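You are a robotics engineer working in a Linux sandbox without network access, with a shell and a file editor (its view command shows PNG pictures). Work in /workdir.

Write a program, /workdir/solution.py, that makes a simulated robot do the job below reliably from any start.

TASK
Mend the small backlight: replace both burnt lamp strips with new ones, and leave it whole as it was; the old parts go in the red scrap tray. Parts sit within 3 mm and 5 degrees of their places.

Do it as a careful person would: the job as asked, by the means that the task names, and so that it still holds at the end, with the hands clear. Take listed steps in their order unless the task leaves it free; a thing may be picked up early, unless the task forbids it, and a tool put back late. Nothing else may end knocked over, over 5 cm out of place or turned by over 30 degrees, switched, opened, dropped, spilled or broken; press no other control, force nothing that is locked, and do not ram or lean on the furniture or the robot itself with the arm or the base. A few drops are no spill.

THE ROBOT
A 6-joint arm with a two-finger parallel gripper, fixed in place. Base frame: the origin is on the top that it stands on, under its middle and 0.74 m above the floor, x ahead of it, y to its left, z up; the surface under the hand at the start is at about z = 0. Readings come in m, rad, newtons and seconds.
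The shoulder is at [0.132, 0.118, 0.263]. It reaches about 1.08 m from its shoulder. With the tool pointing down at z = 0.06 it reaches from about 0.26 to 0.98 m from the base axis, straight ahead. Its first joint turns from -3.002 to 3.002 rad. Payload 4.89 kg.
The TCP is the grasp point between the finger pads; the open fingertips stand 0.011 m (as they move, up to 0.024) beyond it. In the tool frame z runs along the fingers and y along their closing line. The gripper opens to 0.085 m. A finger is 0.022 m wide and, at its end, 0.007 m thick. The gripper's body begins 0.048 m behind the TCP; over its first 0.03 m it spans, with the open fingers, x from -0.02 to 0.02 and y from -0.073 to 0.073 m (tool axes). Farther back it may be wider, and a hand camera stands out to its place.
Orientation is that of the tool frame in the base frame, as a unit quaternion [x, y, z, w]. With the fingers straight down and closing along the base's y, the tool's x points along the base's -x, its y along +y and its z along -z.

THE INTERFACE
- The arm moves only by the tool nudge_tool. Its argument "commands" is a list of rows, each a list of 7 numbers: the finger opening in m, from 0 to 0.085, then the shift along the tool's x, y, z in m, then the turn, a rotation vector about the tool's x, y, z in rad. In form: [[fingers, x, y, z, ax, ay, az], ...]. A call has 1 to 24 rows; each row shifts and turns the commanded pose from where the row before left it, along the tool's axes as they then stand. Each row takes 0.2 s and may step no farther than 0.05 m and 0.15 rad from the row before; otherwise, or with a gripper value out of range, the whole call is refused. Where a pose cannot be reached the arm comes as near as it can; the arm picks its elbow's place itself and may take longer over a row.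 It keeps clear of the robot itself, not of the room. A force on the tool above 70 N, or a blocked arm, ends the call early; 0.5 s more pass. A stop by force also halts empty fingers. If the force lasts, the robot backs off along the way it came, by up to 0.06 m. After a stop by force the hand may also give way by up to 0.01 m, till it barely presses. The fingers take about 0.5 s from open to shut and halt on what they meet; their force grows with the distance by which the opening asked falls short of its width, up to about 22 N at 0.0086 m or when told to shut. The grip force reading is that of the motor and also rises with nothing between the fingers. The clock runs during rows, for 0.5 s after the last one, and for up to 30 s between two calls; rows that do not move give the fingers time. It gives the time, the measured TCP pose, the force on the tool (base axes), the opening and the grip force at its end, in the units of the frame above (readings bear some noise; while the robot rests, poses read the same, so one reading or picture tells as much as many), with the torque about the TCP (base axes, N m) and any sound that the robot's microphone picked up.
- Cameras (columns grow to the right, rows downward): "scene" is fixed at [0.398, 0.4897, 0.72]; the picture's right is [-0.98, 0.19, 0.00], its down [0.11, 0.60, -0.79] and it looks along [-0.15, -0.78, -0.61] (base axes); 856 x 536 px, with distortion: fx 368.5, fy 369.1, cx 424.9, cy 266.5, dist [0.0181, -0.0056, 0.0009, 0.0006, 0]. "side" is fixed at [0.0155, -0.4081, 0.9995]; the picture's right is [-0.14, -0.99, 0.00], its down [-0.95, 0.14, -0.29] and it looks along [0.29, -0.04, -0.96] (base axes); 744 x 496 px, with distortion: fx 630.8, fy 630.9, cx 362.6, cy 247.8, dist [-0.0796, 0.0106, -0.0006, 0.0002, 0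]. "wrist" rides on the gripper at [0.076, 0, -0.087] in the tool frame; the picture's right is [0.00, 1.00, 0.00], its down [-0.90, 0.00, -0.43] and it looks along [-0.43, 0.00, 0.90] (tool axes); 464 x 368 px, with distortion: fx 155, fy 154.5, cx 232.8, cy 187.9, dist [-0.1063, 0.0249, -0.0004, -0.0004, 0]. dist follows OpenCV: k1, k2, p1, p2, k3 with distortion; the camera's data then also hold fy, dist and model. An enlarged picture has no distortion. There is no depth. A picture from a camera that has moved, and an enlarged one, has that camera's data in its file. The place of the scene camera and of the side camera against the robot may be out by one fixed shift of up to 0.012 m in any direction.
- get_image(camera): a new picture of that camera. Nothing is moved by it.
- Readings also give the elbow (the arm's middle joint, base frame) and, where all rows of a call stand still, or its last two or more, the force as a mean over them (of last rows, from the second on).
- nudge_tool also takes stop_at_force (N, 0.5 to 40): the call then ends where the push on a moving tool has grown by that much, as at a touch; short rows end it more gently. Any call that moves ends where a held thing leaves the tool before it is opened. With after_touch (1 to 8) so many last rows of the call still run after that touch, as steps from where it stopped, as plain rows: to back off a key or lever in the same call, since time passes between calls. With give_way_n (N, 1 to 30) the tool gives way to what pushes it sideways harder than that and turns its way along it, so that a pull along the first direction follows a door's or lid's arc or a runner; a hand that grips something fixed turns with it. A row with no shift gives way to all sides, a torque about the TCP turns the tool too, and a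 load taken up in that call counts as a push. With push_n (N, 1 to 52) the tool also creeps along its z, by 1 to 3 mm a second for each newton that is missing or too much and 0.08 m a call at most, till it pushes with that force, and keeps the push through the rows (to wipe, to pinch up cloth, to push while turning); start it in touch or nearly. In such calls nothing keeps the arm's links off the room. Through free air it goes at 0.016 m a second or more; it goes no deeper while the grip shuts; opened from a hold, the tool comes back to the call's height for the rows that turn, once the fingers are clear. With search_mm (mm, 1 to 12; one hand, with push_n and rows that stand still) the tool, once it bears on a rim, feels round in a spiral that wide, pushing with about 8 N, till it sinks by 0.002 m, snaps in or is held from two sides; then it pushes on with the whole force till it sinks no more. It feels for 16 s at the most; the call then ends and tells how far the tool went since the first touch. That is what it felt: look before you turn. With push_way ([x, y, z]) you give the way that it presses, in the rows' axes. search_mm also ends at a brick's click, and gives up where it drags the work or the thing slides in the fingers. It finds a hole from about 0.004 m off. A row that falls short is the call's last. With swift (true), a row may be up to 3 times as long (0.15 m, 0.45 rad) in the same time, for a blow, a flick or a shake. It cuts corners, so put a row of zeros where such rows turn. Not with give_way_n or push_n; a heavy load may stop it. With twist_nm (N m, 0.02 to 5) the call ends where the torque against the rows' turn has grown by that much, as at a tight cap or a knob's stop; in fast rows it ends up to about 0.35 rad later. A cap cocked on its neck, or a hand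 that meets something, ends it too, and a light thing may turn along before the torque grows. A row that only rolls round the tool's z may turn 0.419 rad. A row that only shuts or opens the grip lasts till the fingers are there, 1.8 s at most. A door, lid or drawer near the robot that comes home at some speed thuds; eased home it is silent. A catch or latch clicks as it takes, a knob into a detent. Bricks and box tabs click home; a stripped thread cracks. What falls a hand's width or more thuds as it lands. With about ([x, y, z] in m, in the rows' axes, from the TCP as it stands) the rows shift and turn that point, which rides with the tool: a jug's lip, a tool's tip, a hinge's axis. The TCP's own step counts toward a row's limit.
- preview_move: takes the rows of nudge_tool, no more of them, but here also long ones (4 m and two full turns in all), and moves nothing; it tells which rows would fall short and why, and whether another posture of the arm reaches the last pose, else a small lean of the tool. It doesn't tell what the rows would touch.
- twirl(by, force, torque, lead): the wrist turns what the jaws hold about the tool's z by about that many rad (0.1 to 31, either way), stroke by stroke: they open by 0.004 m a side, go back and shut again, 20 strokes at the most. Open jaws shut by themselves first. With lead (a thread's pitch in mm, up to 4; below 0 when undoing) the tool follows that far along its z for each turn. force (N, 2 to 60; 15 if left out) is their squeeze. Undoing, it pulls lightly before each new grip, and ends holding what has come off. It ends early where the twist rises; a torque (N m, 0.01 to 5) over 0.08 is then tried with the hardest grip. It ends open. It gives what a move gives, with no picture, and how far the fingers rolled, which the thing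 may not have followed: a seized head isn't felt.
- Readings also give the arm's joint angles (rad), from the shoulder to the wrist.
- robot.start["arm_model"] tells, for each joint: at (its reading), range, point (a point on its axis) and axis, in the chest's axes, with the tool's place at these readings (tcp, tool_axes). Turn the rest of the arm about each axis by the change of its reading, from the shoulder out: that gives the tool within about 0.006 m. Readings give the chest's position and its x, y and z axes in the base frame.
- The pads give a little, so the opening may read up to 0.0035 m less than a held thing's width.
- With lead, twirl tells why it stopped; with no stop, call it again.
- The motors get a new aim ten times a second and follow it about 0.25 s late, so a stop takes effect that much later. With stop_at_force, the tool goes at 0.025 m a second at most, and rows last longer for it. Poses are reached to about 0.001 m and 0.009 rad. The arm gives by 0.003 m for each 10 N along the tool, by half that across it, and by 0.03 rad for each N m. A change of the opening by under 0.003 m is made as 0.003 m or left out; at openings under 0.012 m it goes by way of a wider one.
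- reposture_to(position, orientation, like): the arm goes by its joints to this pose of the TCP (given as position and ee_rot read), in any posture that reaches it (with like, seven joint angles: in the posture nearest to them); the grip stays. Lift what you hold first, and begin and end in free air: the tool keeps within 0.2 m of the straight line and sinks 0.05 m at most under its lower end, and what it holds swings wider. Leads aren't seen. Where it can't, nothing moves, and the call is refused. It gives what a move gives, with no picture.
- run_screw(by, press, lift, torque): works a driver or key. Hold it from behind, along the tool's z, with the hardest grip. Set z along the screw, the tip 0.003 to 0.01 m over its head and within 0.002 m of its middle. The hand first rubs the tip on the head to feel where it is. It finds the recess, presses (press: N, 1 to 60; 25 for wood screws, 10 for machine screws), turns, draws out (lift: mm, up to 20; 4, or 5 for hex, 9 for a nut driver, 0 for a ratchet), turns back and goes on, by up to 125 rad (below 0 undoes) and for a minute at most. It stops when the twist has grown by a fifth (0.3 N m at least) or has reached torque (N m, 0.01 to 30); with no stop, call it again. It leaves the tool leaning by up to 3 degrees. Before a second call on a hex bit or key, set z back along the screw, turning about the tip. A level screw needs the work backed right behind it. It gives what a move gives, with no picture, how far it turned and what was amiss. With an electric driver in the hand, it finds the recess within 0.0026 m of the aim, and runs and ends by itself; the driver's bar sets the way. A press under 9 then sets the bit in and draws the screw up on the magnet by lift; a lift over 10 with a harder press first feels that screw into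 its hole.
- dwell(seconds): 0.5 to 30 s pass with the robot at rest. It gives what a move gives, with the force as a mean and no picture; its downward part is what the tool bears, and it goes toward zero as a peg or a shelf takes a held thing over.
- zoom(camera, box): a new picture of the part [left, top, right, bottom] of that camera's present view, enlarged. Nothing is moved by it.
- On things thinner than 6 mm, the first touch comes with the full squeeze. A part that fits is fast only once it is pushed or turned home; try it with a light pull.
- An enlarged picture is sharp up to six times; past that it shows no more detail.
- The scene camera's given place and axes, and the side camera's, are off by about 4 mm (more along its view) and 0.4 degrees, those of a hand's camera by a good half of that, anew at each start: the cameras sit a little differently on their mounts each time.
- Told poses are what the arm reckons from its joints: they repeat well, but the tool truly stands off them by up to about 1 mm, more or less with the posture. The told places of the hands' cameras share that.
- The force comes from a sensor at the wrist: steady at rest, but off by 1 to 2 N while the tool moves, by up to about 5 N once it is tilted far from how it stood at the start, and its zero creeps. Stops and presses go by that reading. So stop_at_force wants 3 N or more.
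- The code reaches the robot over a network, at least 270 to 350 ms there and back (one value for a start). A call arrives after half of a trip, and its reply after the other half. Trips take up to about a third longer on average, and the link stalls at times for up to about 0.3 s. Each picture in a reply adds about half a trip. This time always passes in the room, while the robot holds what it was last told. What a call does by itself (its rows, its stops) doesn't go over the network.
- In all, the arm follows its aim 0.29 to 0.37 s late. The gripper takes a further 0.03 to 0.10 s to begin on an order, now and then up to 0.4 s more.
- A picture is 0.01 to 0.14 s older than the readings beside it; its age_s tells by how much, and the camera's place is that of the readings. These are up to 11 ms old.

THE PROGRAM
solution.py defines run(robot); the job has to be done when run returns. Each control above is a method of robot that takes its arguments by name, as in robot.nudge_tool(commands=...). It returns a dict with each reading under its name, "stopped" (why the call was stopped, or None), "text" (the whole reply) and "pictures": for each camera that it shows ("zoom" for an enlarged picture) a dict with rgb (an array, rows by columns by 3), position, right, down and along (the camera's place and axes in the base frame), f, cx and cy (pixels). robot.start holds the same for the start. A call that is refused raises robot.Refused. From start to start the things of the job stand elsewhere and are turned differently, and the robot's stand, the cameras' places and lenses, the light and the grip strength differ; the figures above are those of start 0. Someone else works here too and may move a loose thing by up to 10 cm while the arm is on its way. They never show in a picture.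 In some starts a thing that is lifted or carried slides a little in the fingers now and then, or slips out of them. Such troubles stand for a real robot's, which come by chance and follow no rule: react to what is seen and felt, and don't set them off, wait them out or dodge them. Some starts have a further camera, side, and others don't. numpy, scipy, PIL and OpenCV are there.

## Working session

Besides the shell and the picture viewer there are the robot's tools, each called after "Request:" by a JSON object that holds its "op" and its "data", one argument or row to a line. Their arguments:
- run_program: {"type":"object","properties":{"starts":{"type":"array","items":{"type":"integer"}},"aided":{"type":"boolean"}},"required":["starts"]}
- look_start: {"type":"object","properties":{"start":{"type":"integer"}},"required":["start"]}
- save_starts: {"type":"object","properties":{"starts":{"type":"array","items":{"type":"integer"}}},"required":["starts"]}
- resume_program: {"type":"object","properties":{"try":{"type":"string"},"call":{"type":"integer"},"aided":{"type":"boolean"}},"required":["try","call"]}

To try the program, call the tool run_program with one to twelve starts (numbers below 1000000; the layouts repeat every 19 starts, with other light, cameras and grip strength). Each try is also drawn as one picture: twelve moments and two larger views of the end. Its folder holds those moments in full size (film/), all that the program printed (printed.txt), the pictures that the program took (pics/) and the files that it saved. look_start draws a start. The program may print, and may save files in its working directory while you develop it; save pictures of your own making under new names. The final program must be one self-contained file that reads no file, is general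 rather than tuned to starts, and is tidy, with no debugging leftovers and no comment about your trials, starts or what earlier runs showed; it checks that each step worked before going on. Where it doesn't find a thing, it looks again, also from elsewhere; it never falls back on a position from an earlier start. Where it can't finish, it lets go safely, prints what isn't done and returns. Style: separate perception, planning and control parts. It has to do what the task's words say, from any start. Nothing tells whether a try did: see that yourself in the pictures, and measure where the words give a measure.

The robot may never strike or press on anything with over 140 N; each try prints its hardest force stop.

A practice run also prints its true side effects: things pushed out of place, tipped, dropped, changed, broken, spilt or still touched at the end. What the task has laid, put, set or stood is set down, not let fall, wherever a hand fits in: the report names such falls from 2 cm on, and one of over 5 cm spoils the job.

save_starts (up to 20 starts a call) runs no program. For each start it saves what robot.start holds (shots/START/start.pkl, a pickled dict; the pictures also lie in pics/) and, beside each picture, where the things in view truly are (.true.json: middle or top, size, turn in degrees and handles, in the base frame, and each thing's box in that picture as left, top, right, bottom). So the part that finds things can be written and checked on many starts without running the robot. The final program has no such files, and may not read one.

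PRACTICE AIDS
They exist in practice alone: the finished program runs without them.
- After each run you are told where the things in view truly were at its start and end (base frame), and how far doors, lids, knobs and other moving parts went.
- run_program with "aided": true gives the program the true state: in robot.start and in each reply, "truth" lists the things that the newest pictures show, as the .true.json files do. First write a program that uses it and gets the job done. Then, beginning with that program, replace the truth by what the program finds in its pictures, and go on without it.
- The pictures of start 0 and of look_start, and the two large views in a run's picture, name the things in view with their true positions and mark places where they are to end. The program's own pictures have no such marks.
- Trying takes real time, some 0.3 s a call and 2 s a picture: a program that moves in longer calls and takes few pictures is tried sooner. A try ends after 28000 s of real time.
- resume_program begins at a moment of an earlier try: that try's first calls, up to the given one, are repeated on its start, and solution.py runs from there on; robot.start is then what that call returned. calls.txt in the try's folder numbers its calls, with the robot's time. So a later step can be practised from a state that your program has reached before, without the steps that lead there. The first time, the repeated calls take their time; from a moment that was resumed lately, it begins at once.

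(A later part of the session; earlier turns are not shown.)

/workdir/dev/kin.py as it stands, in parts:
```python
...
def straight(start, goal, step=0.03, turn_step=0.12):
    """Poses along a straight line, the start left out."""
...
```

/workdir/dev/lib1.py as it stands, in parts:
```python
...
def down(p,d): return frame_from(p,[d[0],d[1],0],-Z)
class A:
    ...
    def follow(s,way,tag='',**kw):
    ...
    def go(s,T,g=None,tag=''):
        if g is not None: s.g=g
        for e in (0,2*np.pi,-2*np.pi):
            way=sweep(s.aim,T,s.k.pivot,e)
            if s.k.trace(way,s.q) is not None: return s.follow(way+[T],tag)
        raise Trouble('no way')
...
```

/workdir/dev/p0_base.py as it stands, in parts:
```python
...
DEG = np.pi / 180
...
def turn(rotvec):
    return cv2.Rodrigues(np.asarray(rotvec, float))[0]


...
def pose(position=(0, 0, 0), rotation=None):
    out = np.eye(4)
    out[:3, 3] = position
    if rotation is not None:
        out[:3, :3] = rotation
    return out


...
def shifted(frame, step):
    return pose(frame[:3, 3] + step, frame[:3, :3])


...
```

View /workdir/tmp/m.png

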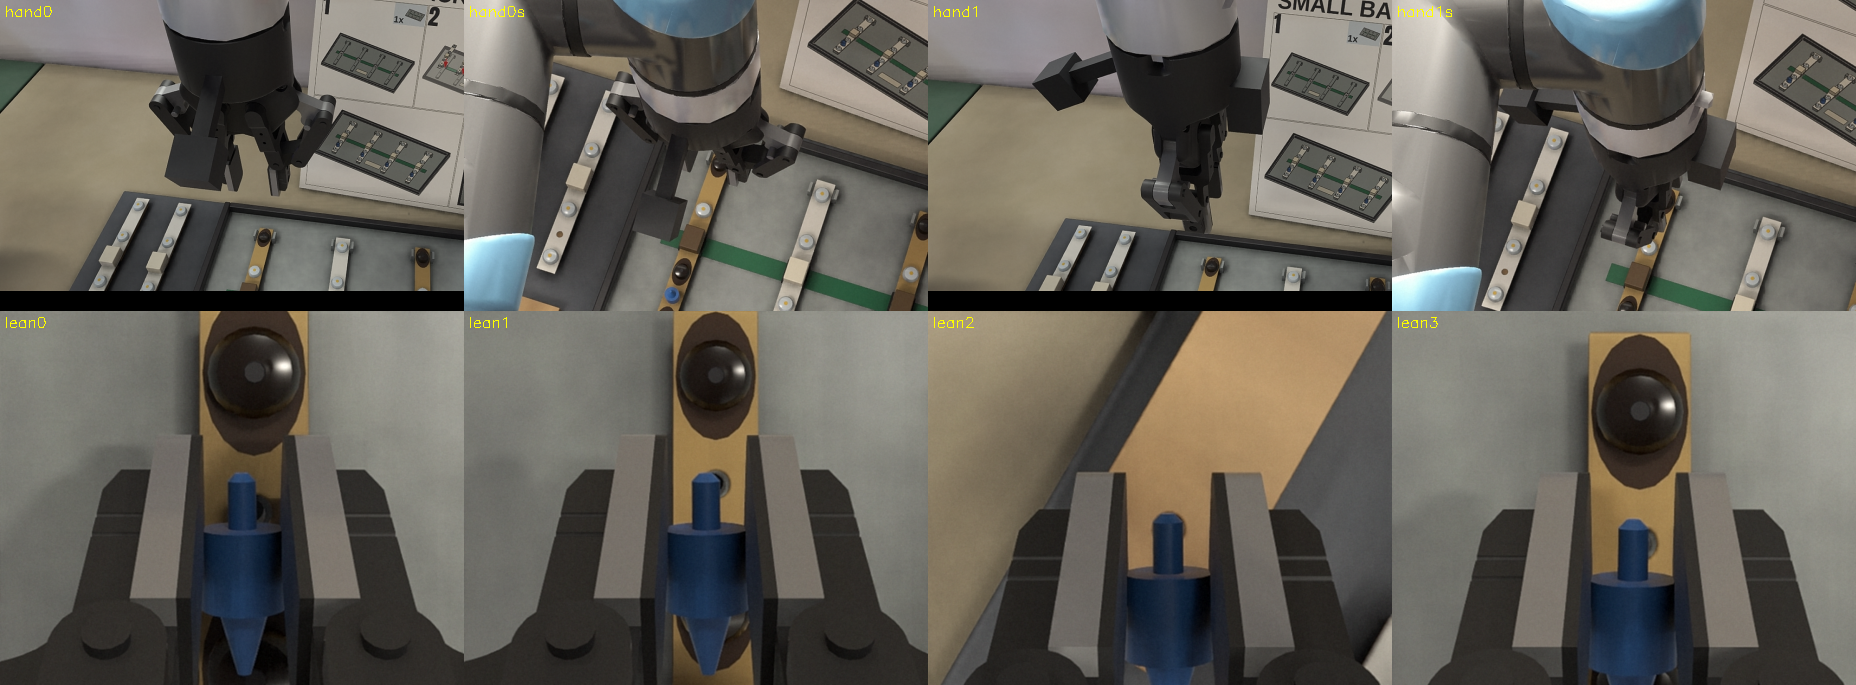

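```bash
cd /workdir; grep -n "touch" runs/010_start18/log.txt | grep -o "heard.*" | cut -c1-40; cat > dev/e7.py <<'EOF'
def run(robot):
    import time
    t0=time.time()
    a=A(robot)
    D=(-1,0)
    mode={0.3813:'x',0.0744:'y',-0.0119:'lean'}[round(robot.start['position'][0],4)]
    def line(T,step=0.02,hold=1,tag='',sync=True,**kw):
        if sync: a.aim=a.T
        return a.follow(straight(a.aim,T,step)+[T]*hold,tag,**kw)
    def truth(tag):
        r=robot.get_image(camera='wrist')
        print(tag,round(time.time()-t0),[(t['name'][:5],t.get('centre'),t['yaw'],t.get('tilt')) for t in r['truth'] if abs(t.get('centre',[0,0])[1]+0.37)<0.03],file=a.out)
    a.go(down([0.27,-0.40,0.25],D),g=0.026)
    P=down([0.236,-0.37,0.048],D)
    if mode=='lean':
        R=turn(28*DEG*Y)@P[:3,:3]; P=pose(np.array([0.236+0.003,-0.37,0.0245])-R@[-0.011 if (R@X)[2]>0 else 0.011,0,0.0238],R)
    a.go(shifted(P,0.03*Z)); line(shifted(P,0.015*Z)); line(P); a.line([0,0,0],g=0,tag='shut',hold=0); G=a.T
    if mode=='x':
        for i in range(7): a.line([0,0,0.0015],tag='pull',hold=2)
        for i in range(14):
            r=a.line([0,0,-0.0015],tag='push',hold=2)
            if r['contact_force'][2]>24: break
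        truth('in'); line(G,sync=False,tag='relax')
    for d in {'x':[(0.0007,0),(-0.0012,0)],'y':[(0,0),(0,0.0007),(0,-0.0012)],'lean':[(0,0),(0.0007,0),(0,0.0007)]}[mode]:
        a.line([0,0,0.022],step=0.004,tag='pull'); print('OFFSET',d,file=a.out)
        line(shifted(G,[*d,0.012]),tag='above'); truth('above'); a.aim=a.T
        line(shifted(G,[*d,0.009]),tag='near',hold=0)
        r=line(shifted(G,[*d,-0.007]),step=0.0015,tag='push',sync=False,hold=2,stop_at_force=25); truth('in')
        a.line([0,0,a.T[2,3]-a.aim[2,3]],tag='relax',hold=0); a.line([0,0,0],g=0.026,tag='open',hold=0); truth('open')
        line(shifted(P,0.004*Z)); line(P); a.line([0,0,0],g=0,tag='shut',hold=0); G=a.T
    a.line([0,0,0],g=0.026,tag='open',hold=0); a.line([0,0,0.05])
EOF
cat dev/p0_base.py dev/kin.py dev/lib1.py dev/e7.py > solution.py
cat > tmp/lg.sh <<'EOF'
sed "s/{'mean force': /m/; s/stop=None//; s/the force on the tool changed by as much as was asked; the commanded pose now lies on the row's line, as far along as the tool got/FORCE/g; s/gf=[0-9.]* //; s/  */ /g; s/ {}//" $1 | cut -c1-${2:-200}
EOF
```

```text
heard': 'pop'}
heard: pop
heard': 'snap', 'stopped in row 2': "the
heard': 'snap', 'stopped in row 5': 'it 
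heard: snap | stopped in row 5: it sank 
heard': 'snap', 'stopped in row 5': 'it 
heard: snap | stopped in row 5: it sank 
heard': 'snap', 'stopped in row 2': "the
heard': 'snap', 'stopped in row 5': 'it 
heard: snap | stopped in row 5: it sank 
heard': 'snap', 'stopped in row 5': 'it 
heard: snap | stopped in row 5: it sank 
```

Request:
{"op": "run_program", "data": {
  "starts": [18,2,16],
  "aided": true
}}

```text
start 18: the program ran to its end; ended at 80 s after 54 calls; force stops 0; side effects: none; picture: runs/011_start18/film.png
truly, at the start (base frame, m): white lamp strip middle [0.317, -0.19, 0.022], turned -90.0 degrees; spacer peg middle [0.236, -0.37, 0.03], turned -90.0 degrees; white lamp strip middle [0.292, -0.47, 0.025], turned -90.0 degrees; spacer peg middle [0.236, -0.47, 0.03], turned -90.0 degrees; white lamp strip middle [0.317, -0.25, 0.022], turned -90.0 degrees; spacer peg middle [0.236, -0.57, 0.03], turned -90.0 degrees; white lamp strip middle [0.292, -0.67, 0.025], turned -90.0 degrees; spacer peg middle [0.236, -0.67, 0.03], turned -90.0 degrees; burnt lamp strip middle [0.292, -0.37, 0.025], turned -90.0 degrees; burnt lamp strip middle [0.292, -0.57, 0.025], turned -90.0 degrees; scrap tray top [0.292, -0.825, 0.012], turned -90.0 degrees; backlight pan middle [0.292, -0.52, 0.017], turned -90.0 degrees; grey job board middle [0.292, -0.525, 0.01], turned -90.0 degrees; leaflet middle [0.554, -0.612, 0.133], turned -93.0 degrees
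truly, at the end (base frame, m): white lamp strip middle [0.317, -0.19, 0.022], turned -90.0 degrees; spacer peg middle [0.236, -0.371, 0.029], turned -90.0 degrees; white lamp strip middle [0.292, -0.471, 0.025], turned -90.0 degrees; spacer peg middle [0.236, -0.471, 0.03], turned -90.0 degrees; white lamp strip middle [0.317, -0.25, 0.022], turned -90.0 degrees; spacer peg middle [0.236, -0.571, 0.03], turned -90.0 degrees; white lamp strip middle [0.292, -0.671, 0.025], turned -90.0 degrees; spacer peg middle [0.236, -0.671, 0.03], turned -90.0 degrees; burnt lamp strip middle [0.292, -0.371, 0.025], turned -90.0 degrees; burnt lamp strip middle [0.292, -0.571, 0.025], turned -90.0 degrees; scrap tray top [0.292, -0.825, 0.012], turned -90.0 degrees; grey job board middle [0.292, -0.525, 0.01], turned -90.0 degrees; backlight pan middle [0.292, -0.521, 0.017], turned -90.0 degrees; leaflet middle [0.554, -0.612, 0.133], turned -93.0 degrees

start 2: the program ran to its end; ended at 66 s after 43 calls; force stops 0; side effects: none; picture: runs/011_start2/film.png
truly, at the start (base frame, m): white lamp strip middle [0.317, -0.19, 0.022], turned -90.0 degrees; spacer peg middle [0.236, -0.37, 0.03], turned -90.0 degrees; white lamp strip middle [0.292, -0.47, 0.025], turned -90.0 degrees; spacer peg middle [0.236, -0.47, 0.03], turned -90.0 degrees; white lamp strip middle [0.317, -0.25, 0.022], turned -90.0 degrees; spacer peg middle [0.236, -0.57, 0.03], turned -90.0 degrees; white lamp strip middle [0.292, -0.67, 0.025], turned -90.0 degrees; spacer peg middle [0.236, -0.67, 0.03], turned -90.0 degrees; burnt lamp strip middle [0.292, -0.37, 0.025], turned -90.0 degrees; burnt lamp strip middle [0.292, -0.57, 0.025], turned -90.0 degrees; scrap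 tray top [0.292, -0.825, 0.012], turned -90.0 degrees; backlight pan middle [0.292, -0.52, 0.017], turned -90.0 degrees; grey job board middle [0.292, -0.525, 0.01], turned -90.0 degrees; red scrap tray middle [0.292, -0.825, 0.021], turned -90.0 degrees
truly, at the end (base frame, m): white lamp strip middle [0.317, -0.19, 0.022], turned -90.0 degrees; spacer peg middle [0.236, -0.37, 0.029], turned -90.0 degrees; white lamp strip middle [0.292, -0.47, 0.025], turned -90.0 degrees; spacer peg middle [0.236, -0.47, 0.03], turned -90.0 degrees; white lamp strip middle [0.317, -0.25, 0.022], turned -90.0 degrees; spacer peg middle [0.236, -0.57, 0.03], turned -90.0 degrees; white lamp strip middle [0.292, -0.67, 0.025], turned -90.0 degrees; spacer peg middle [0.236, -0.67, 0.03], turned -90.0 degrees; burnt lamp strip middle [0.292, -0.37, 0.025], turned -90.0 degrees; burnt lamp strip middle [0.292, -0.57, 0.025], turned -90.0 degrees; scrap tray top [0.292, -0.825, 0.012], turned -90.0 degrees; grey job board middle [0.292, -0.525, 0.01], turned -90.0 degrees; backlight pan middle [0.292, -0.52, 0.017], turned -90.0 degrees; leaflet middle [0.552, -0.494, 0.133], turned -91.0 degrees

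start 16: the program ran to its end; ended at 65 s after 43 calls; force stops 0; side effects: none; picture: runs/011_start16/film.png
truly, at the start (base frame, m): white lamp strip middle [0.317, -0.19, 0.022], turned -90.0 degrees; spacer peg middle [0.236, -0.37, 0.03], turned -90.0 degrees; white lamp strip middle [0.292, -0.47, 0.025], turned -90.0 degrees; spacer peg middle [0.236, -0.47, 0.03], turned -90.0 degrees; white lamp strip middle [0.317, -0.25, 0.022], turned -90.0 degrees; spacer peg middle [0.236, -0.57, 0.03], turned -90.0 degrees; white lamp strip middle [0.292, -0.67, 0.025], turned -90.0 degrees; spacer peg middle [0.236, -0.67, 0.03], turned -90.0 degrees; burnt lamp strip middle [0.292, -0.37, 0.025], turned -90.0 degrees; burnt lamp strip middle [0.292, -0.57, 0.025], turned -90.0 degrees; scrap tray top [0.292, -0.825, 0.012], turned -90.0 degrees; backlight pan middle [0.292, -0.52, 0.017], turned -90.0 degrees; grey job board middle [0.292, -0.525, 0.01], turned -90.0 degrees
truly, at the end (base frame, m): white lamp strip middle [0.317, -0.19, 0.022], turned -90.0 degrees; spacer peg middle [0.236, -0.37, 0.029], turned -89.0 degrees; white lamp strip middle [0.292, -0.47, 0.025], turned -90.0 degrees; spacer peg middle [0.236, -0.47, 0.03], turned -90.0 degrees; white lamp strip middle [0.317, -0.25, 0.022], turned -90.0 degrees; spacer peg middle [0.236, -0.57, 0.03], turned -90.0 degrees; white lamp strip middle [0.292, -0.67, 0.025], turned -90.0 degrees; spacer peg middle [0.236, -0.67, 0.03], turned -90.0 degrees; burnt lamp strip middle [0.292, -0.37, 0.025], turned -90.0 degrees; burnt lamp strip middle [0.292, -0.57, 0.025], turned -90.0 degrees; scrap tray top [0.292, -0.825, 0.012], turned -90.0 degrees; grey job board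 middle [0.292, -0.525, 0.01], turned -90.0 degrees; backlight pan middle [0.292, -0.52, 0.017], turned -90.0 degrees; leaflet middle [0.569, -0.534, 0.133], turned -87.0 degrees
```

```bash
cd /workdir/runs; for s in 18 2 16; do echo == $s; sh ../tmp/lg.sh 011_start$s/log.txt 190; done
```

```text
== 18
 t=2.2 p=[ 0.2699 -0.3996 0.2501] err=[-0.1 0.4 0.1] F=[0.7, 0.4, -0.2] w=0.0256
 t=4.6 p=[ 0.2359 -0.3697 0.0783] err=[-0.1 0.3 0.3] F=[0.3, -0.5, 0.0] w=0.0256
 t=6.0 p=[ 0.2361 -0.3698 0.0629] err=[ 0.1 0.2 -0.1] F=[0.5, 0.0, 0.5] w=0.0256
 t=7.3 p=[ 0.236 -0.37 0.0475] err=[ 0. 0. -0.5] F=[0.0, 0.1, 0.2] w=0.0256
shut t=8.7 p=[ 0.236 -0.3697 0.0479] err=[ 0. 0.3 -0.1] F=[-0.1, 1.6, 0.9] w=0.013 m[0.0, 1.17, 1.34]}
pull t=10.2 p=[ 0.236 -0.3698 0.0479] err=[ 0. 0.2 -1.6] F=[-0.5, 2.4, -1.9] w=0.013 m[-0.33, 2.64, -2.06]}
pull t=11.8 p=[ 0.236 -0.3698 0.0479] err=[ 0. 0.2 -3.1] F=[-0.1, 2.3, -5.2] w=0.013 m[-0.27, 2.34, -5.14]}
pull t=13.3 p=[ 0.2362 -0.3697 0.0501] err=[ 0.2 0.3 -2.4] F=[-0.2, 2.9, -6.5] w=0.013 m[-0.24, 2.8, -6.24]}
pull t=14.9 p=[ 0.2363 -0.37 0.0534] err=[ 0.3 0. -0.6] F=[-0.4, 3.4, -0.9] w=0.013 m[-0.39, 3.28, -3.1]}
pull t=16.4 p=[ 0.2361 -0.3699 0.0556] err=[0.1 0.1 0.1] F=[0.7, 0.5, 0.5] w=0.013 m[0.15, 1.27, 0.56], 'heard': 'pop'}
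pull t=18.0 p=[ 0.2362 -0.37 0.0565] err=[ 0.2 0. -0.5] F=[-0.1, 2.6, 0.7] w=0.013 m[-0.07, 2.4, 0.32]}
pull t=19.5 p=[ 0.2362 -0.3705 0.058 ] err=[ 0.2 -0.5 -0.5] F=[0.3, -0.2, -0.5] w=0.013 m[0.52, -0.05, -0.38]}
push t=21.1 p=[ 0.2362 -0.3703 0.0568] err=[ 0.2 -0.3 -0.2] F=[0.4, 0.0, -0.4] w=0.013 m[0.24, 0.0, -0.3]}
push t=22.6 p=[ 0.2362 -0.37 0.0563] err=[0.2 0. 0.8] F=[0.2, 1.4, 2.1] w=0.013 m[0.21, 1.53, 1.72]}
push t=24.2 p=[ 0.2361 -0.3699 0.0547] err=[0.1 0.1 0.7] F=[0.1, 1.2, 3.6] w=0.013 m[0.16, 1.44, 3.45]}
push t=25.8 p=[ 0.2361 -0.3699 0.0544] err=[0.1 0.1 1.9] F=[0.0, 2.0, 5.2] w=0.013 m[0.06, 1.87, 5.0]}
push t=27.3 p=[ 0.2362 -0.3698 0.0536] err=[0.2 0.2 2.6] F=[-0.1, 3.0, 8.0] w=0.013 m[-0.01, 2.67, 7.94]}
push t=28.9 p=[ 0.236 -0.37 0.0527] err=[0. 0. 3.2] F=[-0.2, 3.0, 8.2] w=0.013 m[-0.12, 3.2, 8.36]}
push t=30.4 p=[ 0.2363 -0.37 0.0514] err=[0.3 0. 3.4] F=[-0.5, 4.4, 11.9] w=0.013 m[-0.14, 4.37, 11.59]}
push t=32.0 p=[ 0.2362 -0.37 0.0484] err=[0.2 0. 1.9] F=[0.2, 2.5, 6.1] w=0.013 m[0.2, 2.82, 6.58], 'heard': 'snap'}
push t=33.5 p=[ 0.2361 -0.3698 0.0476] err=[0.1 0.2 2.6] F=[0.2, 3.1, 10.2] w=0.013 m[0.17, 3.3, 9.96]}
push t=35.1 p=[ 0.2361 -0.3698 0.0475] err=[0.1 0.2 4. ] F=[0.0, 4.1, 11.9] w=0.013 m[0.04, 3.85, 12.06]}
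push t=36.6 p=[ 0.2361 -0.3698 0.0474] err=[0.1 0.2 5.4] F=[-0.2, 5.4, 17.6] w=0.013 m[-0.23, 5.19, 17.81]}
push t=38.2 p=[ 0.2362 -0.37 0.0467] err=[0.2 0. 6.2] F=[-0.5, 5.4, 18.8] w=0.013 m[-0.23, 5.36, 19.11]}
push t=39.8 p=[ 0.2362 -0.3701 0.0462] err=[ 0.2 -0.1 7.2] F=[-0.7, 6.2, 23.4] w=0.013 m[-0.47, 6.11, 22.93]}
push t=41.3 p=[ 0.2362 -0.3701 0.0462] err=[ 0.2 -0.1 8.7] F=[-0.7, 7.0, 27.1] w=0.013 m[-0.62, 7.09, 27.0]}
in 72 [('space', [0.236, -0.371, 0.029], -90.0, 0), ('burnt', [0.292, -0.371, 0.025], -90.0, 0)]
relax t=43.2 p=[ 0.2362 -0.3701 0.0463] err=[ 0.2 -0.4 -1.6] F=[0.7, 0.2, -2.7] w=0.013
pull t=45.7 p=[ 0.2361 -0.3703 0.0698] err=[ 0.1 -0.6 -0.1] F=[0.3, 0.1, -0.6] w=0.013 m[0.18, 0.13, -0.57], 'heard': 'pop'}
OFFSET (0.0007, 0)
above t=47.1 p=[ 0.2369 -0.3693 0.0599] err=[0.2 0.4 0. ] F=[-0.2, 0.4, 0.1] w=0.013
above 84 [('space', [0.237, -0.37, 0.043], -90.0, 0), ('burnt', [0.292, -0.371, 0.025], -90.0, 0)]
near t=48.7 p=[ 0.237 -0.3691 0.0565] err=[ 0.3 0.6 -0.4] F=[0.3, -0.3, 0.3] w=0.013
push t=52.3 p=[ 0.2361 -0.3702 0.0465] err=[-0.6 -0.5 5.6] F=[-0.5, 3.8, 18.6] w=0.013 m[-0.55, 4.16, 18.48], 'heard': 'snap'}
in 95 [('space', [0.236, -0.371, 0.029], -90.0, 0), ('burnt', [0.292, -0.371, 0.025], -90.0, 0)]
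relax t=54.0 p=[ 0.2361 -0.3702 0.0465] err=[-0.6 -0.5 0. ] F=[0.1, 0.6, 3.6] w=0.013
open t=55.3 p=[ 0.2361 -0.3701 0.0464] err=[-0.6 -0.4 -0.1] F=[0.4, -0.1, 0.6] w=0.0256 m[0.29, 0.09, 1.08]}
open 102 [('space', [0.236, -0.371, 0.029], -90.0, 0), ('burnt', [0.292, -0.371, 0.025], -90.0, 0)]
 t=57.2 p=[ 0.2361 -0.3697 0.0516] err=[ 0.1 0.3 -0.4] F=[0.1, -0.2, -0.5] w=0.0256
 t=58.5 p=[ 0.2363 -0.3698 0.048 ] err=[0.3 0.2 0. ] F=[0.4, -0.3, 0.5] w=0.0256
shut t=59.9 p=[ 0.2363 -0.3702 0.0483] err=[ 0.3 -0.2 0.3] F=[0.1, -1.1, 1.2] w=0.013 m[0.16, -1.12, 0.8]}
pull t=62.4 p=[ 0.2361 -0.3698 0.0704] err=[0.1 0.2 0.4] F=[0.5, -0.4, -0.6] w=0.013 m[0.37, 0.02, -0.2], 'heard': 'pop'}
OFFSET (-0.0012, 0)
above t=63.8 p=[ 0.2351 -0.3705 0.0601] err=[ 0. -0.3 -0.2] F=[0.5, 0.1, 0.3] w=0.013
above 115 [('space', [0.235, -0.371, 0.041], -90.0, 0), ('burnt', [0.292, -0.371, 0.025], -90.0, 0)]
near t=65.4 p=[ 0.2353 -0.3702 0.057 ] err=[ 0.2 0. -0.3] F=[0.0, 0.2, 0.1] w=0.013
push t=69.0 p=[ 0.236 -0.3703 0.0473] err=[ 0.9 -0.1 6. ] F=[0.6, 5.0, 19.1] w=0.013 m[0.62, 5.1, 19.14], 'heard': 'snap'}
in 127 [('space', [0.236, -0.371, 0.029], -90.0, 0), ('burnt', [0.292, -0.371, 0.025], -90.0, 0)]
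relax t=70.7 p=[ 0.2359 -0.3703 0.0474] err=[ 0.8 -0.1 0.1] F=[3.6, 1.4, 3.5] w=0.013
open t=72.4 p=[ 0.236 -0.3702 0.0473] err=[0.9 0. 0. ] F=[0.8, 0.2, 0.4] w=0.0256 m[0.62, 0.34, 0.24]}
open 135 [('space', [0.236, -0.371, 0.029], -90.0, 0), ('burnt', [0.292, -0.371, 0.025], -90.0, 0)]
 t=74.3 p=[ 0.2349 -0.3704 0.0514] err=[-1.1 -0.4 -0.6] F=[0.2, -0.2, -0.2] w=0.0256
 t=75.7 p=[ 0.2369 -0.369 0.0483] err=[0.9 1. 0.3] F=[-0.1, 0.1, -0.1] w=0.0256
shut t=77.0 p=[ 0.2368 -0.3699 0.0487] err=[0.8 0.1 0.7] F=[0.6, -2.6, 1.0] w=0.013 m[0.26, -2.04, 0.67]}
open t=78.4 p=[ 0.2368 -0.3701 0.0478] err=[ 0.8 -0.1 -0.2] F=[0.2, -0.1, 0.4] w=0.0256 m[0.19, -0.56, 0.33]}
 t=80.3 p=[ 0.2365 -0.3697 0.098 ] err=[0.5 0.3 0. ] F=[0.1, 0.3, 0.0] w=0.0256 m[0.1, 0.33, -0.13]}
== 2
 t=2.8 p=[ 0.2694 -0.3992 0.2501] err=[-0.6 0.8 0.1] F=[-0.2, -0.2, 0.1] w=0.0256
 t=5.2 p=[ 0.2355 -0.3697 0.0779] err=[-0.5 0.3 -0.1] F=[0.2, 0.5, 0.1] w=0.0256
 t=6.7 p=[ 0.2356 -0.3701 0.0637] err=[-0.4 -0.1 0.7] F=[-0.1, 0.3, 0.1] w=0.0256
 t=8.1 p=[ 0.2362 -0.37 0.0471] err=[ 0.2 0. -0.9] F=[-0.3, 0.4, 0.7] w=0.0256
shut t=9.5 p=[ 0.2363 -0.3703 0.0475] err=[ 0.3 -0.3 -0.5] F=[0.0, 0.8, 0.9] w=0.0128 m[0.2, 0.29, 1.01]}
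pull t=12.1 p=[ 0.2365 -0.3702 0.0699] err=[ 0.5 -0.2 -0.1] F=[-0.4, 0.3, 0.1] w=0.0128 m[-0.19, 0.49, -0.02], 'heard': 'pop'}
OFFSET (0, 0)
above t=13.5 p=[ 0.2364 -0.3703 0.0595] err=[0.1 0. 0. ] F=[-0.4, 0.2, 0.2] w=0.0128
above 17 [('space', [0.236, -0.37, 0.041], -90.0, 0), ('burnt', [0.292, -0.37, 0.025], -90.0, 0)]
near t=15.3 p=[ 0.2365 -0.3701 0.0564] err=[ 0.2 0.2 -0.1] F=[-0.6, 0.8, 0.2] w=0.0128
push t=18.9 p=[ 0.2362 -0.3704 0.047 ] err=[-0.1 -0.1 6.5] F=[-1.5, 5.5, 21.1] w=0.0128 m[-1.48, 5.42, 20.98], 'heard': 'snap'}
in 28 [('space', [0.236, -0.37, 0.029], -90.0, 0), ('burnt', [0.292, -0.37, 0.025], -90.0, 0)]
relax t=20.6 p=[ 0.2362 -0.3704 0.047 ] err=[-0.1 -0.1 0. ] F=[-0.4, 1.1, 3.8] w=0.0128
open t=22.1 p=[ 0.2365 -0.3705 0.0461] err=[ 0.2 -0.2 -0.9] F=[-0.1, 1.1, 0.1] w=0.0264 m[-0.03, 1.0, 0.78]}
open 34 [('space', [0.236, -0.37, 0.029], -90.0, 0), ('burnt', [0.292, -0.37, 0.025], -90.0, 0)]
 t=24.0 p=[ 0.2357 -0.3697 0.0522] err=[-0.3 0.3 0.2] F=[-0.2, 0.4, 0.0] w=0.0264
 t=25.4 p=[ 0.2357 -0.3696 0.0479] err=[-0.3 0.4 -0.1] F=[0.8, 0.2, 0.3] w=0.0264
shut t=27.0 p=[ 0.2356 -0.3704 0.0484] err=[-0.4 -0.4 0.4] F=[0.1, -1.6, 0.2] w=0.0128 m[0.28, -0.88, 0.22]}
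pull t=29.7 p=[ 0.2354 -0.3698 0.0704] err=[-0.6 0.2 0.4] F=[0.1, 0.7, -0.4] w=0.0128 m[-0.09, 0.65, -0.33], 'heard': 'pop'}
OFFSET (0, 0.0007)
above t=31.1 p=[ 0.2355 -0.3697 0.0601] err=[-0.1 0. -0.3] F=[-0.1, 0.3, -0.1] w=0.0128
above 48 [('space', [0.236, -0.369, 0.041], -90.0, 0), ('burnt', [0.292, -0.37, 0.025], -90.0, 0)]
near t=32.9 p=[ 0.2355 -0.3699 0.0572] err=[-0.1 -0.2 -0.2] F=[0.1, 0.7, 0.4] w=0.0128
push t=36.5 p=[ 0.2357 -0.3701 0.0482] err=[ 0.1 -0.4 6.8] F=[-1.9, 4.5, 21.1] w=0.0128 m[-1.59, 4.63, 20.94], 'heard': 'snap'}
in 59 [('space', [0.236, -0.37, 0.029], -90.0, 0), ('burnt', [0.292, -0.37, 0.025], -90.0, 0)]
relax t=38.3 p=[ 0.2358 -0.37 0.0483] err=[ 0.2 -0.3 0.1] F=[-1.2, -1.6, 2.9] w=0.0128
open t=39.8 p=[ 0.2357 -0.3698 0.0472] err=[ 0.1 -0.1 -1. ] F=[-0.4, 1.0, 0.1] w=0.0264 m[-0.62, 0.35, 0.71]}
open 65 [('space', [0.236, -0.37, 0.029], -90.0, 0), ('burnt', [0.292, -0.37, 0.025], -90.0, 0)]
 t=41.7 p=[ 0.2366 -0.3703 0.0522] err=[ 0.6 -0.3 0.2] F=[-0.2, 0.1, -0.5] w=0.0264
 t=43.2 p=[ 0.2356 -0.37 0.0479] err=[-0.4 0. -0.1] F=[0.0, 0.9, 0.1] w=0.0264
shut t=44.5 p=[ 0.2357 -0.3704 0.0481] err=[-0.3 -0.4 0.1] F=[0.1, -0.3, 1.2] w=0.0128 m[-0.06, 0.15, 0.54]}
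pull t=47.2 p=[ 0.2356 -0.3699 0.071 ] err=[-0.4 0.1 1. ] F=[-0.3, 0.6, -0.4] w=0.0128 m[-0.27, 0.8, -0.57], 'heard': 'pop'}
OFFSET (0, -0.0012)
above t=48.6 p=[ 0.2357 -0.371 0.0591] err=[ 0. 0.6 -1. ] F=[-0.1, 1.0, 0.2] w=0.0128
above 78 [('space', [0.236, -0.371, 0.04], -90.0, 0), ('burnt', [0.292, -0.37, 0.025], -90.0, 0)]
near t=50.3 p=[ 0.2362 -0.3722 0.0573] err=[ 0.5 -0.6 0.2] F=[-0.3, 0.5, 0.1] w=0.0128
push t=53.9 p=[ 0.2358 -0.3705 0.0479] err=[0.1 1.1 6.8] F=[-0.1, 1.2, 0.8] w=0.0128 stop=stopped in row 13: FORCE m[-2.48, 11.9, 21.67], 'heard': 'snap', 'stopped in row 13': "FORCE"}
in 89 [('space', [0.236, -0.37, 0.029], -90.0, 1), ('burnt', [0.292, -0.37, 0.025], -90.0, 0)]
relax t=55.6 p=[ 0.2358 -0.3705 0.0479] err=[0. 0. 0.] F=[0.0, 1.3, 0.5] w=0.0128 m[-0.01, 1.28, 0.39]}
open t=57.1 p=[ 0.2357 -0.3705 0.0479] err=[-0.1 0. 0. ] F=[0.1, 0.7, -0.1] w=0.0264 m[0.01, 0.91, 0.1]}
open 95 [('space', [0.236, -0.37, 0.029], -90.0, 0), ('burnt', [0.292, -0.37, 0.025], -90.0, 0)]
 t=59.0 p=[ 0.236 -0.37 0.0518] err=[ 0. 0. -0.2] F=[0.4, 0.7, -0.3] w=0.0264
 t=60.4 p=[ 0.2361 -0.3698 0.0477] err=[ 0.1 0.2 -0.3] F=[-0.3, 0.5, -0.5] w=0.0264
shut t=61.8 p=[ 0.2361 -0.3703 0.048 ] err=[ 0.1 -0.3 0. ] F=[-0.1, -1.0, -0.1] w=0.0128 m[-0.26, -0.68, -0.04]}
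open t=63.5 p=[ 0.2361 -0.3703 0.048 ] err=[ 0.1 -0.3 0. ] F=[-0.1, 0.8, -0.6] w=0.0264 m[-0.15, 0.31, -0.45]}
 t=65.5 p=[ 0.2359 -0.3703 0.098 ] err=[-0.1 -0.3 0. ] F=[0.2, 0.4, -0.3] w=0.0264 m[0.23, 0.67, -0.16]}
== 16
 t=3.1 p=[ 0.2702 -0.4 0.2502] err=[0.2 0. 0.2] F=[0.1, 0.4, 0.6] w=0.0255
 t=5.3 p=[ 0.2405 -0.3704 0.0808] err=[ 0.039 -0.4 0.1217] F=[-1.5, 0.9, 1.7] w=0.0255
 t=6.7 p=[ 0.2401 -0.3699 0.0657] err=[-0.361 0.1 0.0217] F=[-1.5, 0.8, 1.8] w=0.0255
 t=8.2 p=[ 0.2403 -0.3703 0.0508] err=[-0.161 -0.3 0.1217] F=[-1.6, 1.0, 1.9] w=0.0255
shut t=9.6 p=[ 0.2403 -0.3701 0.0509] err=[-0.161 -0.1 0.2217] F=[-1.7, 2.0, 2.7] w=0.0129 m[-1.6, 1.68, 2.56]}
pull t=12.2 p=[ 0.2403 -0.3704 0.0727] err=[-0.161 -0.4 0.0217] F=[-1.4, 1.0, 1.4] w=0.0129 m[-1.24, 0.85, 1.49], 'heard': 'pop'}
OFFSET (0, 0)
above t=13.6 p=[ 0.2405 -0.3701 0.0623] err=[ 0.2 0. -0.6] F=[-0.9, 0.7, 1.4] w=0.0129
above 17 [('space', [0.236, -0.37, 0.041], -90.0, 1), ('burnt', [0.292, -0.37, 0.025], -90.0, 0)]
near t=15.3 p=[ 0.2408 -0.37 0.0606] err=[0.5 0.1 0.7] F=[-1.2, 0.3, 1.6] w=0.0129
push t=18.9 p=[ 0.2404 -0.3702 0.0504] err=[ 0.1 -0.1 6.5] F=[-4.3, 5.2, 21.4] w=0.0129 m[-4.29, 5.07, 21.13], 'heard': 'snap'}
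in 28 [('space', [0.236, -0.37, 0.029], -90.0, 0), ('burnt', [0.292, -0.37, 0.025], -90.0, 0)]
relax t=20.6 p=[ 0.2404 -0.3702 0.0504] err=[ 0.1 -0.1 0. ] F=[-1.5, 1.1, 2.6] w=0.0129
open t=22.1 p=[ 0.2404 -0.3702 0.0504] err=[ 0.1 -0.1 0. ] F=[-1.2, 1.1, 1.6] w=0.0264 m[-1.3, 1.17, 1.73]}
open 34 [('space', [0.236, -0.37, 0.029], -90.0, 0), ('burnt', [0.292, -0.37, 0.025], -90.0, 0)]
 t=24.0 p=[ 0.2403 -0.3698 0.0546] err=[-0.161 0.2 -0.0783] F=[-1.7, 1.1, 1.3] w=0.0264
 t=25.4 p=[ 0.2405 -0.3699 0.0505] err=[ 0.039 0.1 -0.1783] F=[-1.0, 0.7, 1.8] w=0.0264
shut t=26.8 p=[ 0.2405 -0.3699 0.0506] err=[ 0.039 0.1 -0.0783] F=[-1.1, 0.5, 2.5] w=0.0129 m[-1.19, 0.65, 2.37]}
pull t=29.4 p=[ 0.2403 -0.37 0.0725] err=[-0.161 0. -0.1783] F=[-1.2, 0.4, 1.5] w=0.0129 m[-1.37, 0.56, 1.54], 'heard': 'pop'}
OFFSET (0.0007, 0)
above t=30.8 p=[ 0.2412 -0.3696 0.0624] err=[ 0. 0.3 -0.2] F=[-1.1, 0.9, 1.5] w=0.0129
above 47 [('space', [0.237, -0.37, 0.041], -89.0, 0), ('burnt', [0.292, -0.37, 0.025], -90.0, 0)]
near t=32.5 p=[ 0.2415 -0.3696 0.0597] err=[0.3 0.3 0.1] F=[-1.4, 0.9, 1.8] w=0.0129
push t=36.2 p=[ 0.241 -0.3702 0.0505] err=[-0.2 -0.3 6.9] F=[-5.4, 5.8, 24.6] w=0.0129 m[-5.29, 5.78, 24.37], 'heard': 'snap'}
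in 58 [('space', [0.237, -0.37, 0.029], -89.0, 1), ('burnt', [0.292, -0.37, 0.025], -90.0, 0)]
relax t=37.9 p=[ 0.2409 -0.3701 0.0505] err=[-0.3 -0.2 0. ] F=[-4.4, -1.2, 2.7] w=0.0129
open t=39.3 p=[ 0.2422 -0.37 0.0505] err=[ 1. -0.1 0. ] F=[-1.3, 0.5, 1.8] w=0.0264 m[-1.94, 0.09, 2.04]}
open 64 [('space', [0.236, -0.37, 0.029], -89.0, 0), ('burnt', [0.292, -0.37, 0.025], -90.0, 0)]
 t=41.2 p=[ 0.2399 -0.37 0.0541] err=[-0.561 0. -0.5783] F=[-1.4, 0.9, 1.8] w=0.0264
 t=42.6 p=[ 0.2399 -0.3701 0.0513] err=[-0.561 -0.1 0.6217] F=[-1.6, 0.6, 1.5] w=0.0264
shut t=44.0 p=[ 0.2399 -0.3701 0.0515] err=[-0.561 -0.1 0.8217] F=[-1.5, 0.1, 2.2] w=0.0129 m[-1.66, 0.23, 2.18]}
pull t=46.7 p=[ 0.2404 -0.3702 0.0729] err=[-0.061 -0.2 0.2217] F=[-1.0, 0.8, 1.0] w=0.0129 m[-1.13, 1.02, 1.2], 'heard': 'pop'}
OFFSET (0, 0.0007)
above t=48.1 p=[ 0.2397 -0.3696 0.0641] err=[-0.2 -0.2 0.6] F=[-1.3, 0.6, 1.6] w=0.0129
above 77 [('space', [0.236, -0.37, 0.042], -89.0, 0), ('burnt', [0.292, -0.37, 0.025], -90.0, 0)]
near t=49.8 p=[ 0.2405 -0.3689 0.0599] err=[ 0.6 0.5 -0.6] F=[-1.3, 0.7, 0.8] w=0.0132
push t=53.4 p=[ 0.2401 -0.37 0.0511] err=[ 0.2 -0.6 6.6] F=[-4.6, 0.8, 22.3] w=0.0129 m[-4.77, 0.84, 22.41], 'heard': 'snap'}
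in 88 [('space', [0.236, -0.37, 0.029], -89.0, 1), ('burnt', [0.292, -0.37, 0.025], -90.0, 0)]
relax t=55.1 p=[ 0.24 -0.37 0.0511] err=[ 0.1 -0.6 0. ] F=[-2.0, -3.6, 4.1] w=0.0129
open t=57.0 p=[ 0.24 -0.37 0.0511] err=[ 0.1 -0.6 0. ] F=[-1.1, 0.6, 1.4] w=0.0264 m[-1.36, 0.57, 1.54]}
open 96 [('space', [0.236, -0.37, 0.029], -89.0, 0), ('burnt', [0.292, -0.37, 0.025], -90.0, 0)]
 t=58.9 p=[ 0.2407 -0.3694 0.0538] err=[ 0.239 0.6 -0.8783] F=[-1.1, 0.8, 1.6] w=0.0264
 t=60.3 p=[ 0.2403 -0.3697 0.0509] err=[-0.161 0.3 0.2217] F=[-1.3, 0.5, 1.4] w=0.0264
shut t=61.7 p=[ 0.2404 -0.37 0.0512] err=[-0.061 0. 0.5217] F=[-1.5, -1.2, 1.7] w=0.0129 m[-1.33, -0.64, 1.69]}
open t=63.1 p=[ 0.2404 -0.3696 0.0509] err=[-0.061 0.4 0.2217] F=[-1.7, 0.5, 1.1] w=0.0264 m[-1.62, 0.1, 1.49]}
 t=65.1 p=[ 0.2403 -0.3696 0.1009] err=[-0.161 0.4 0.2217] F=[-1.4, 0.4, 1.1] w=0.0264 m[-1.32, 1.02, 1.49]}
```

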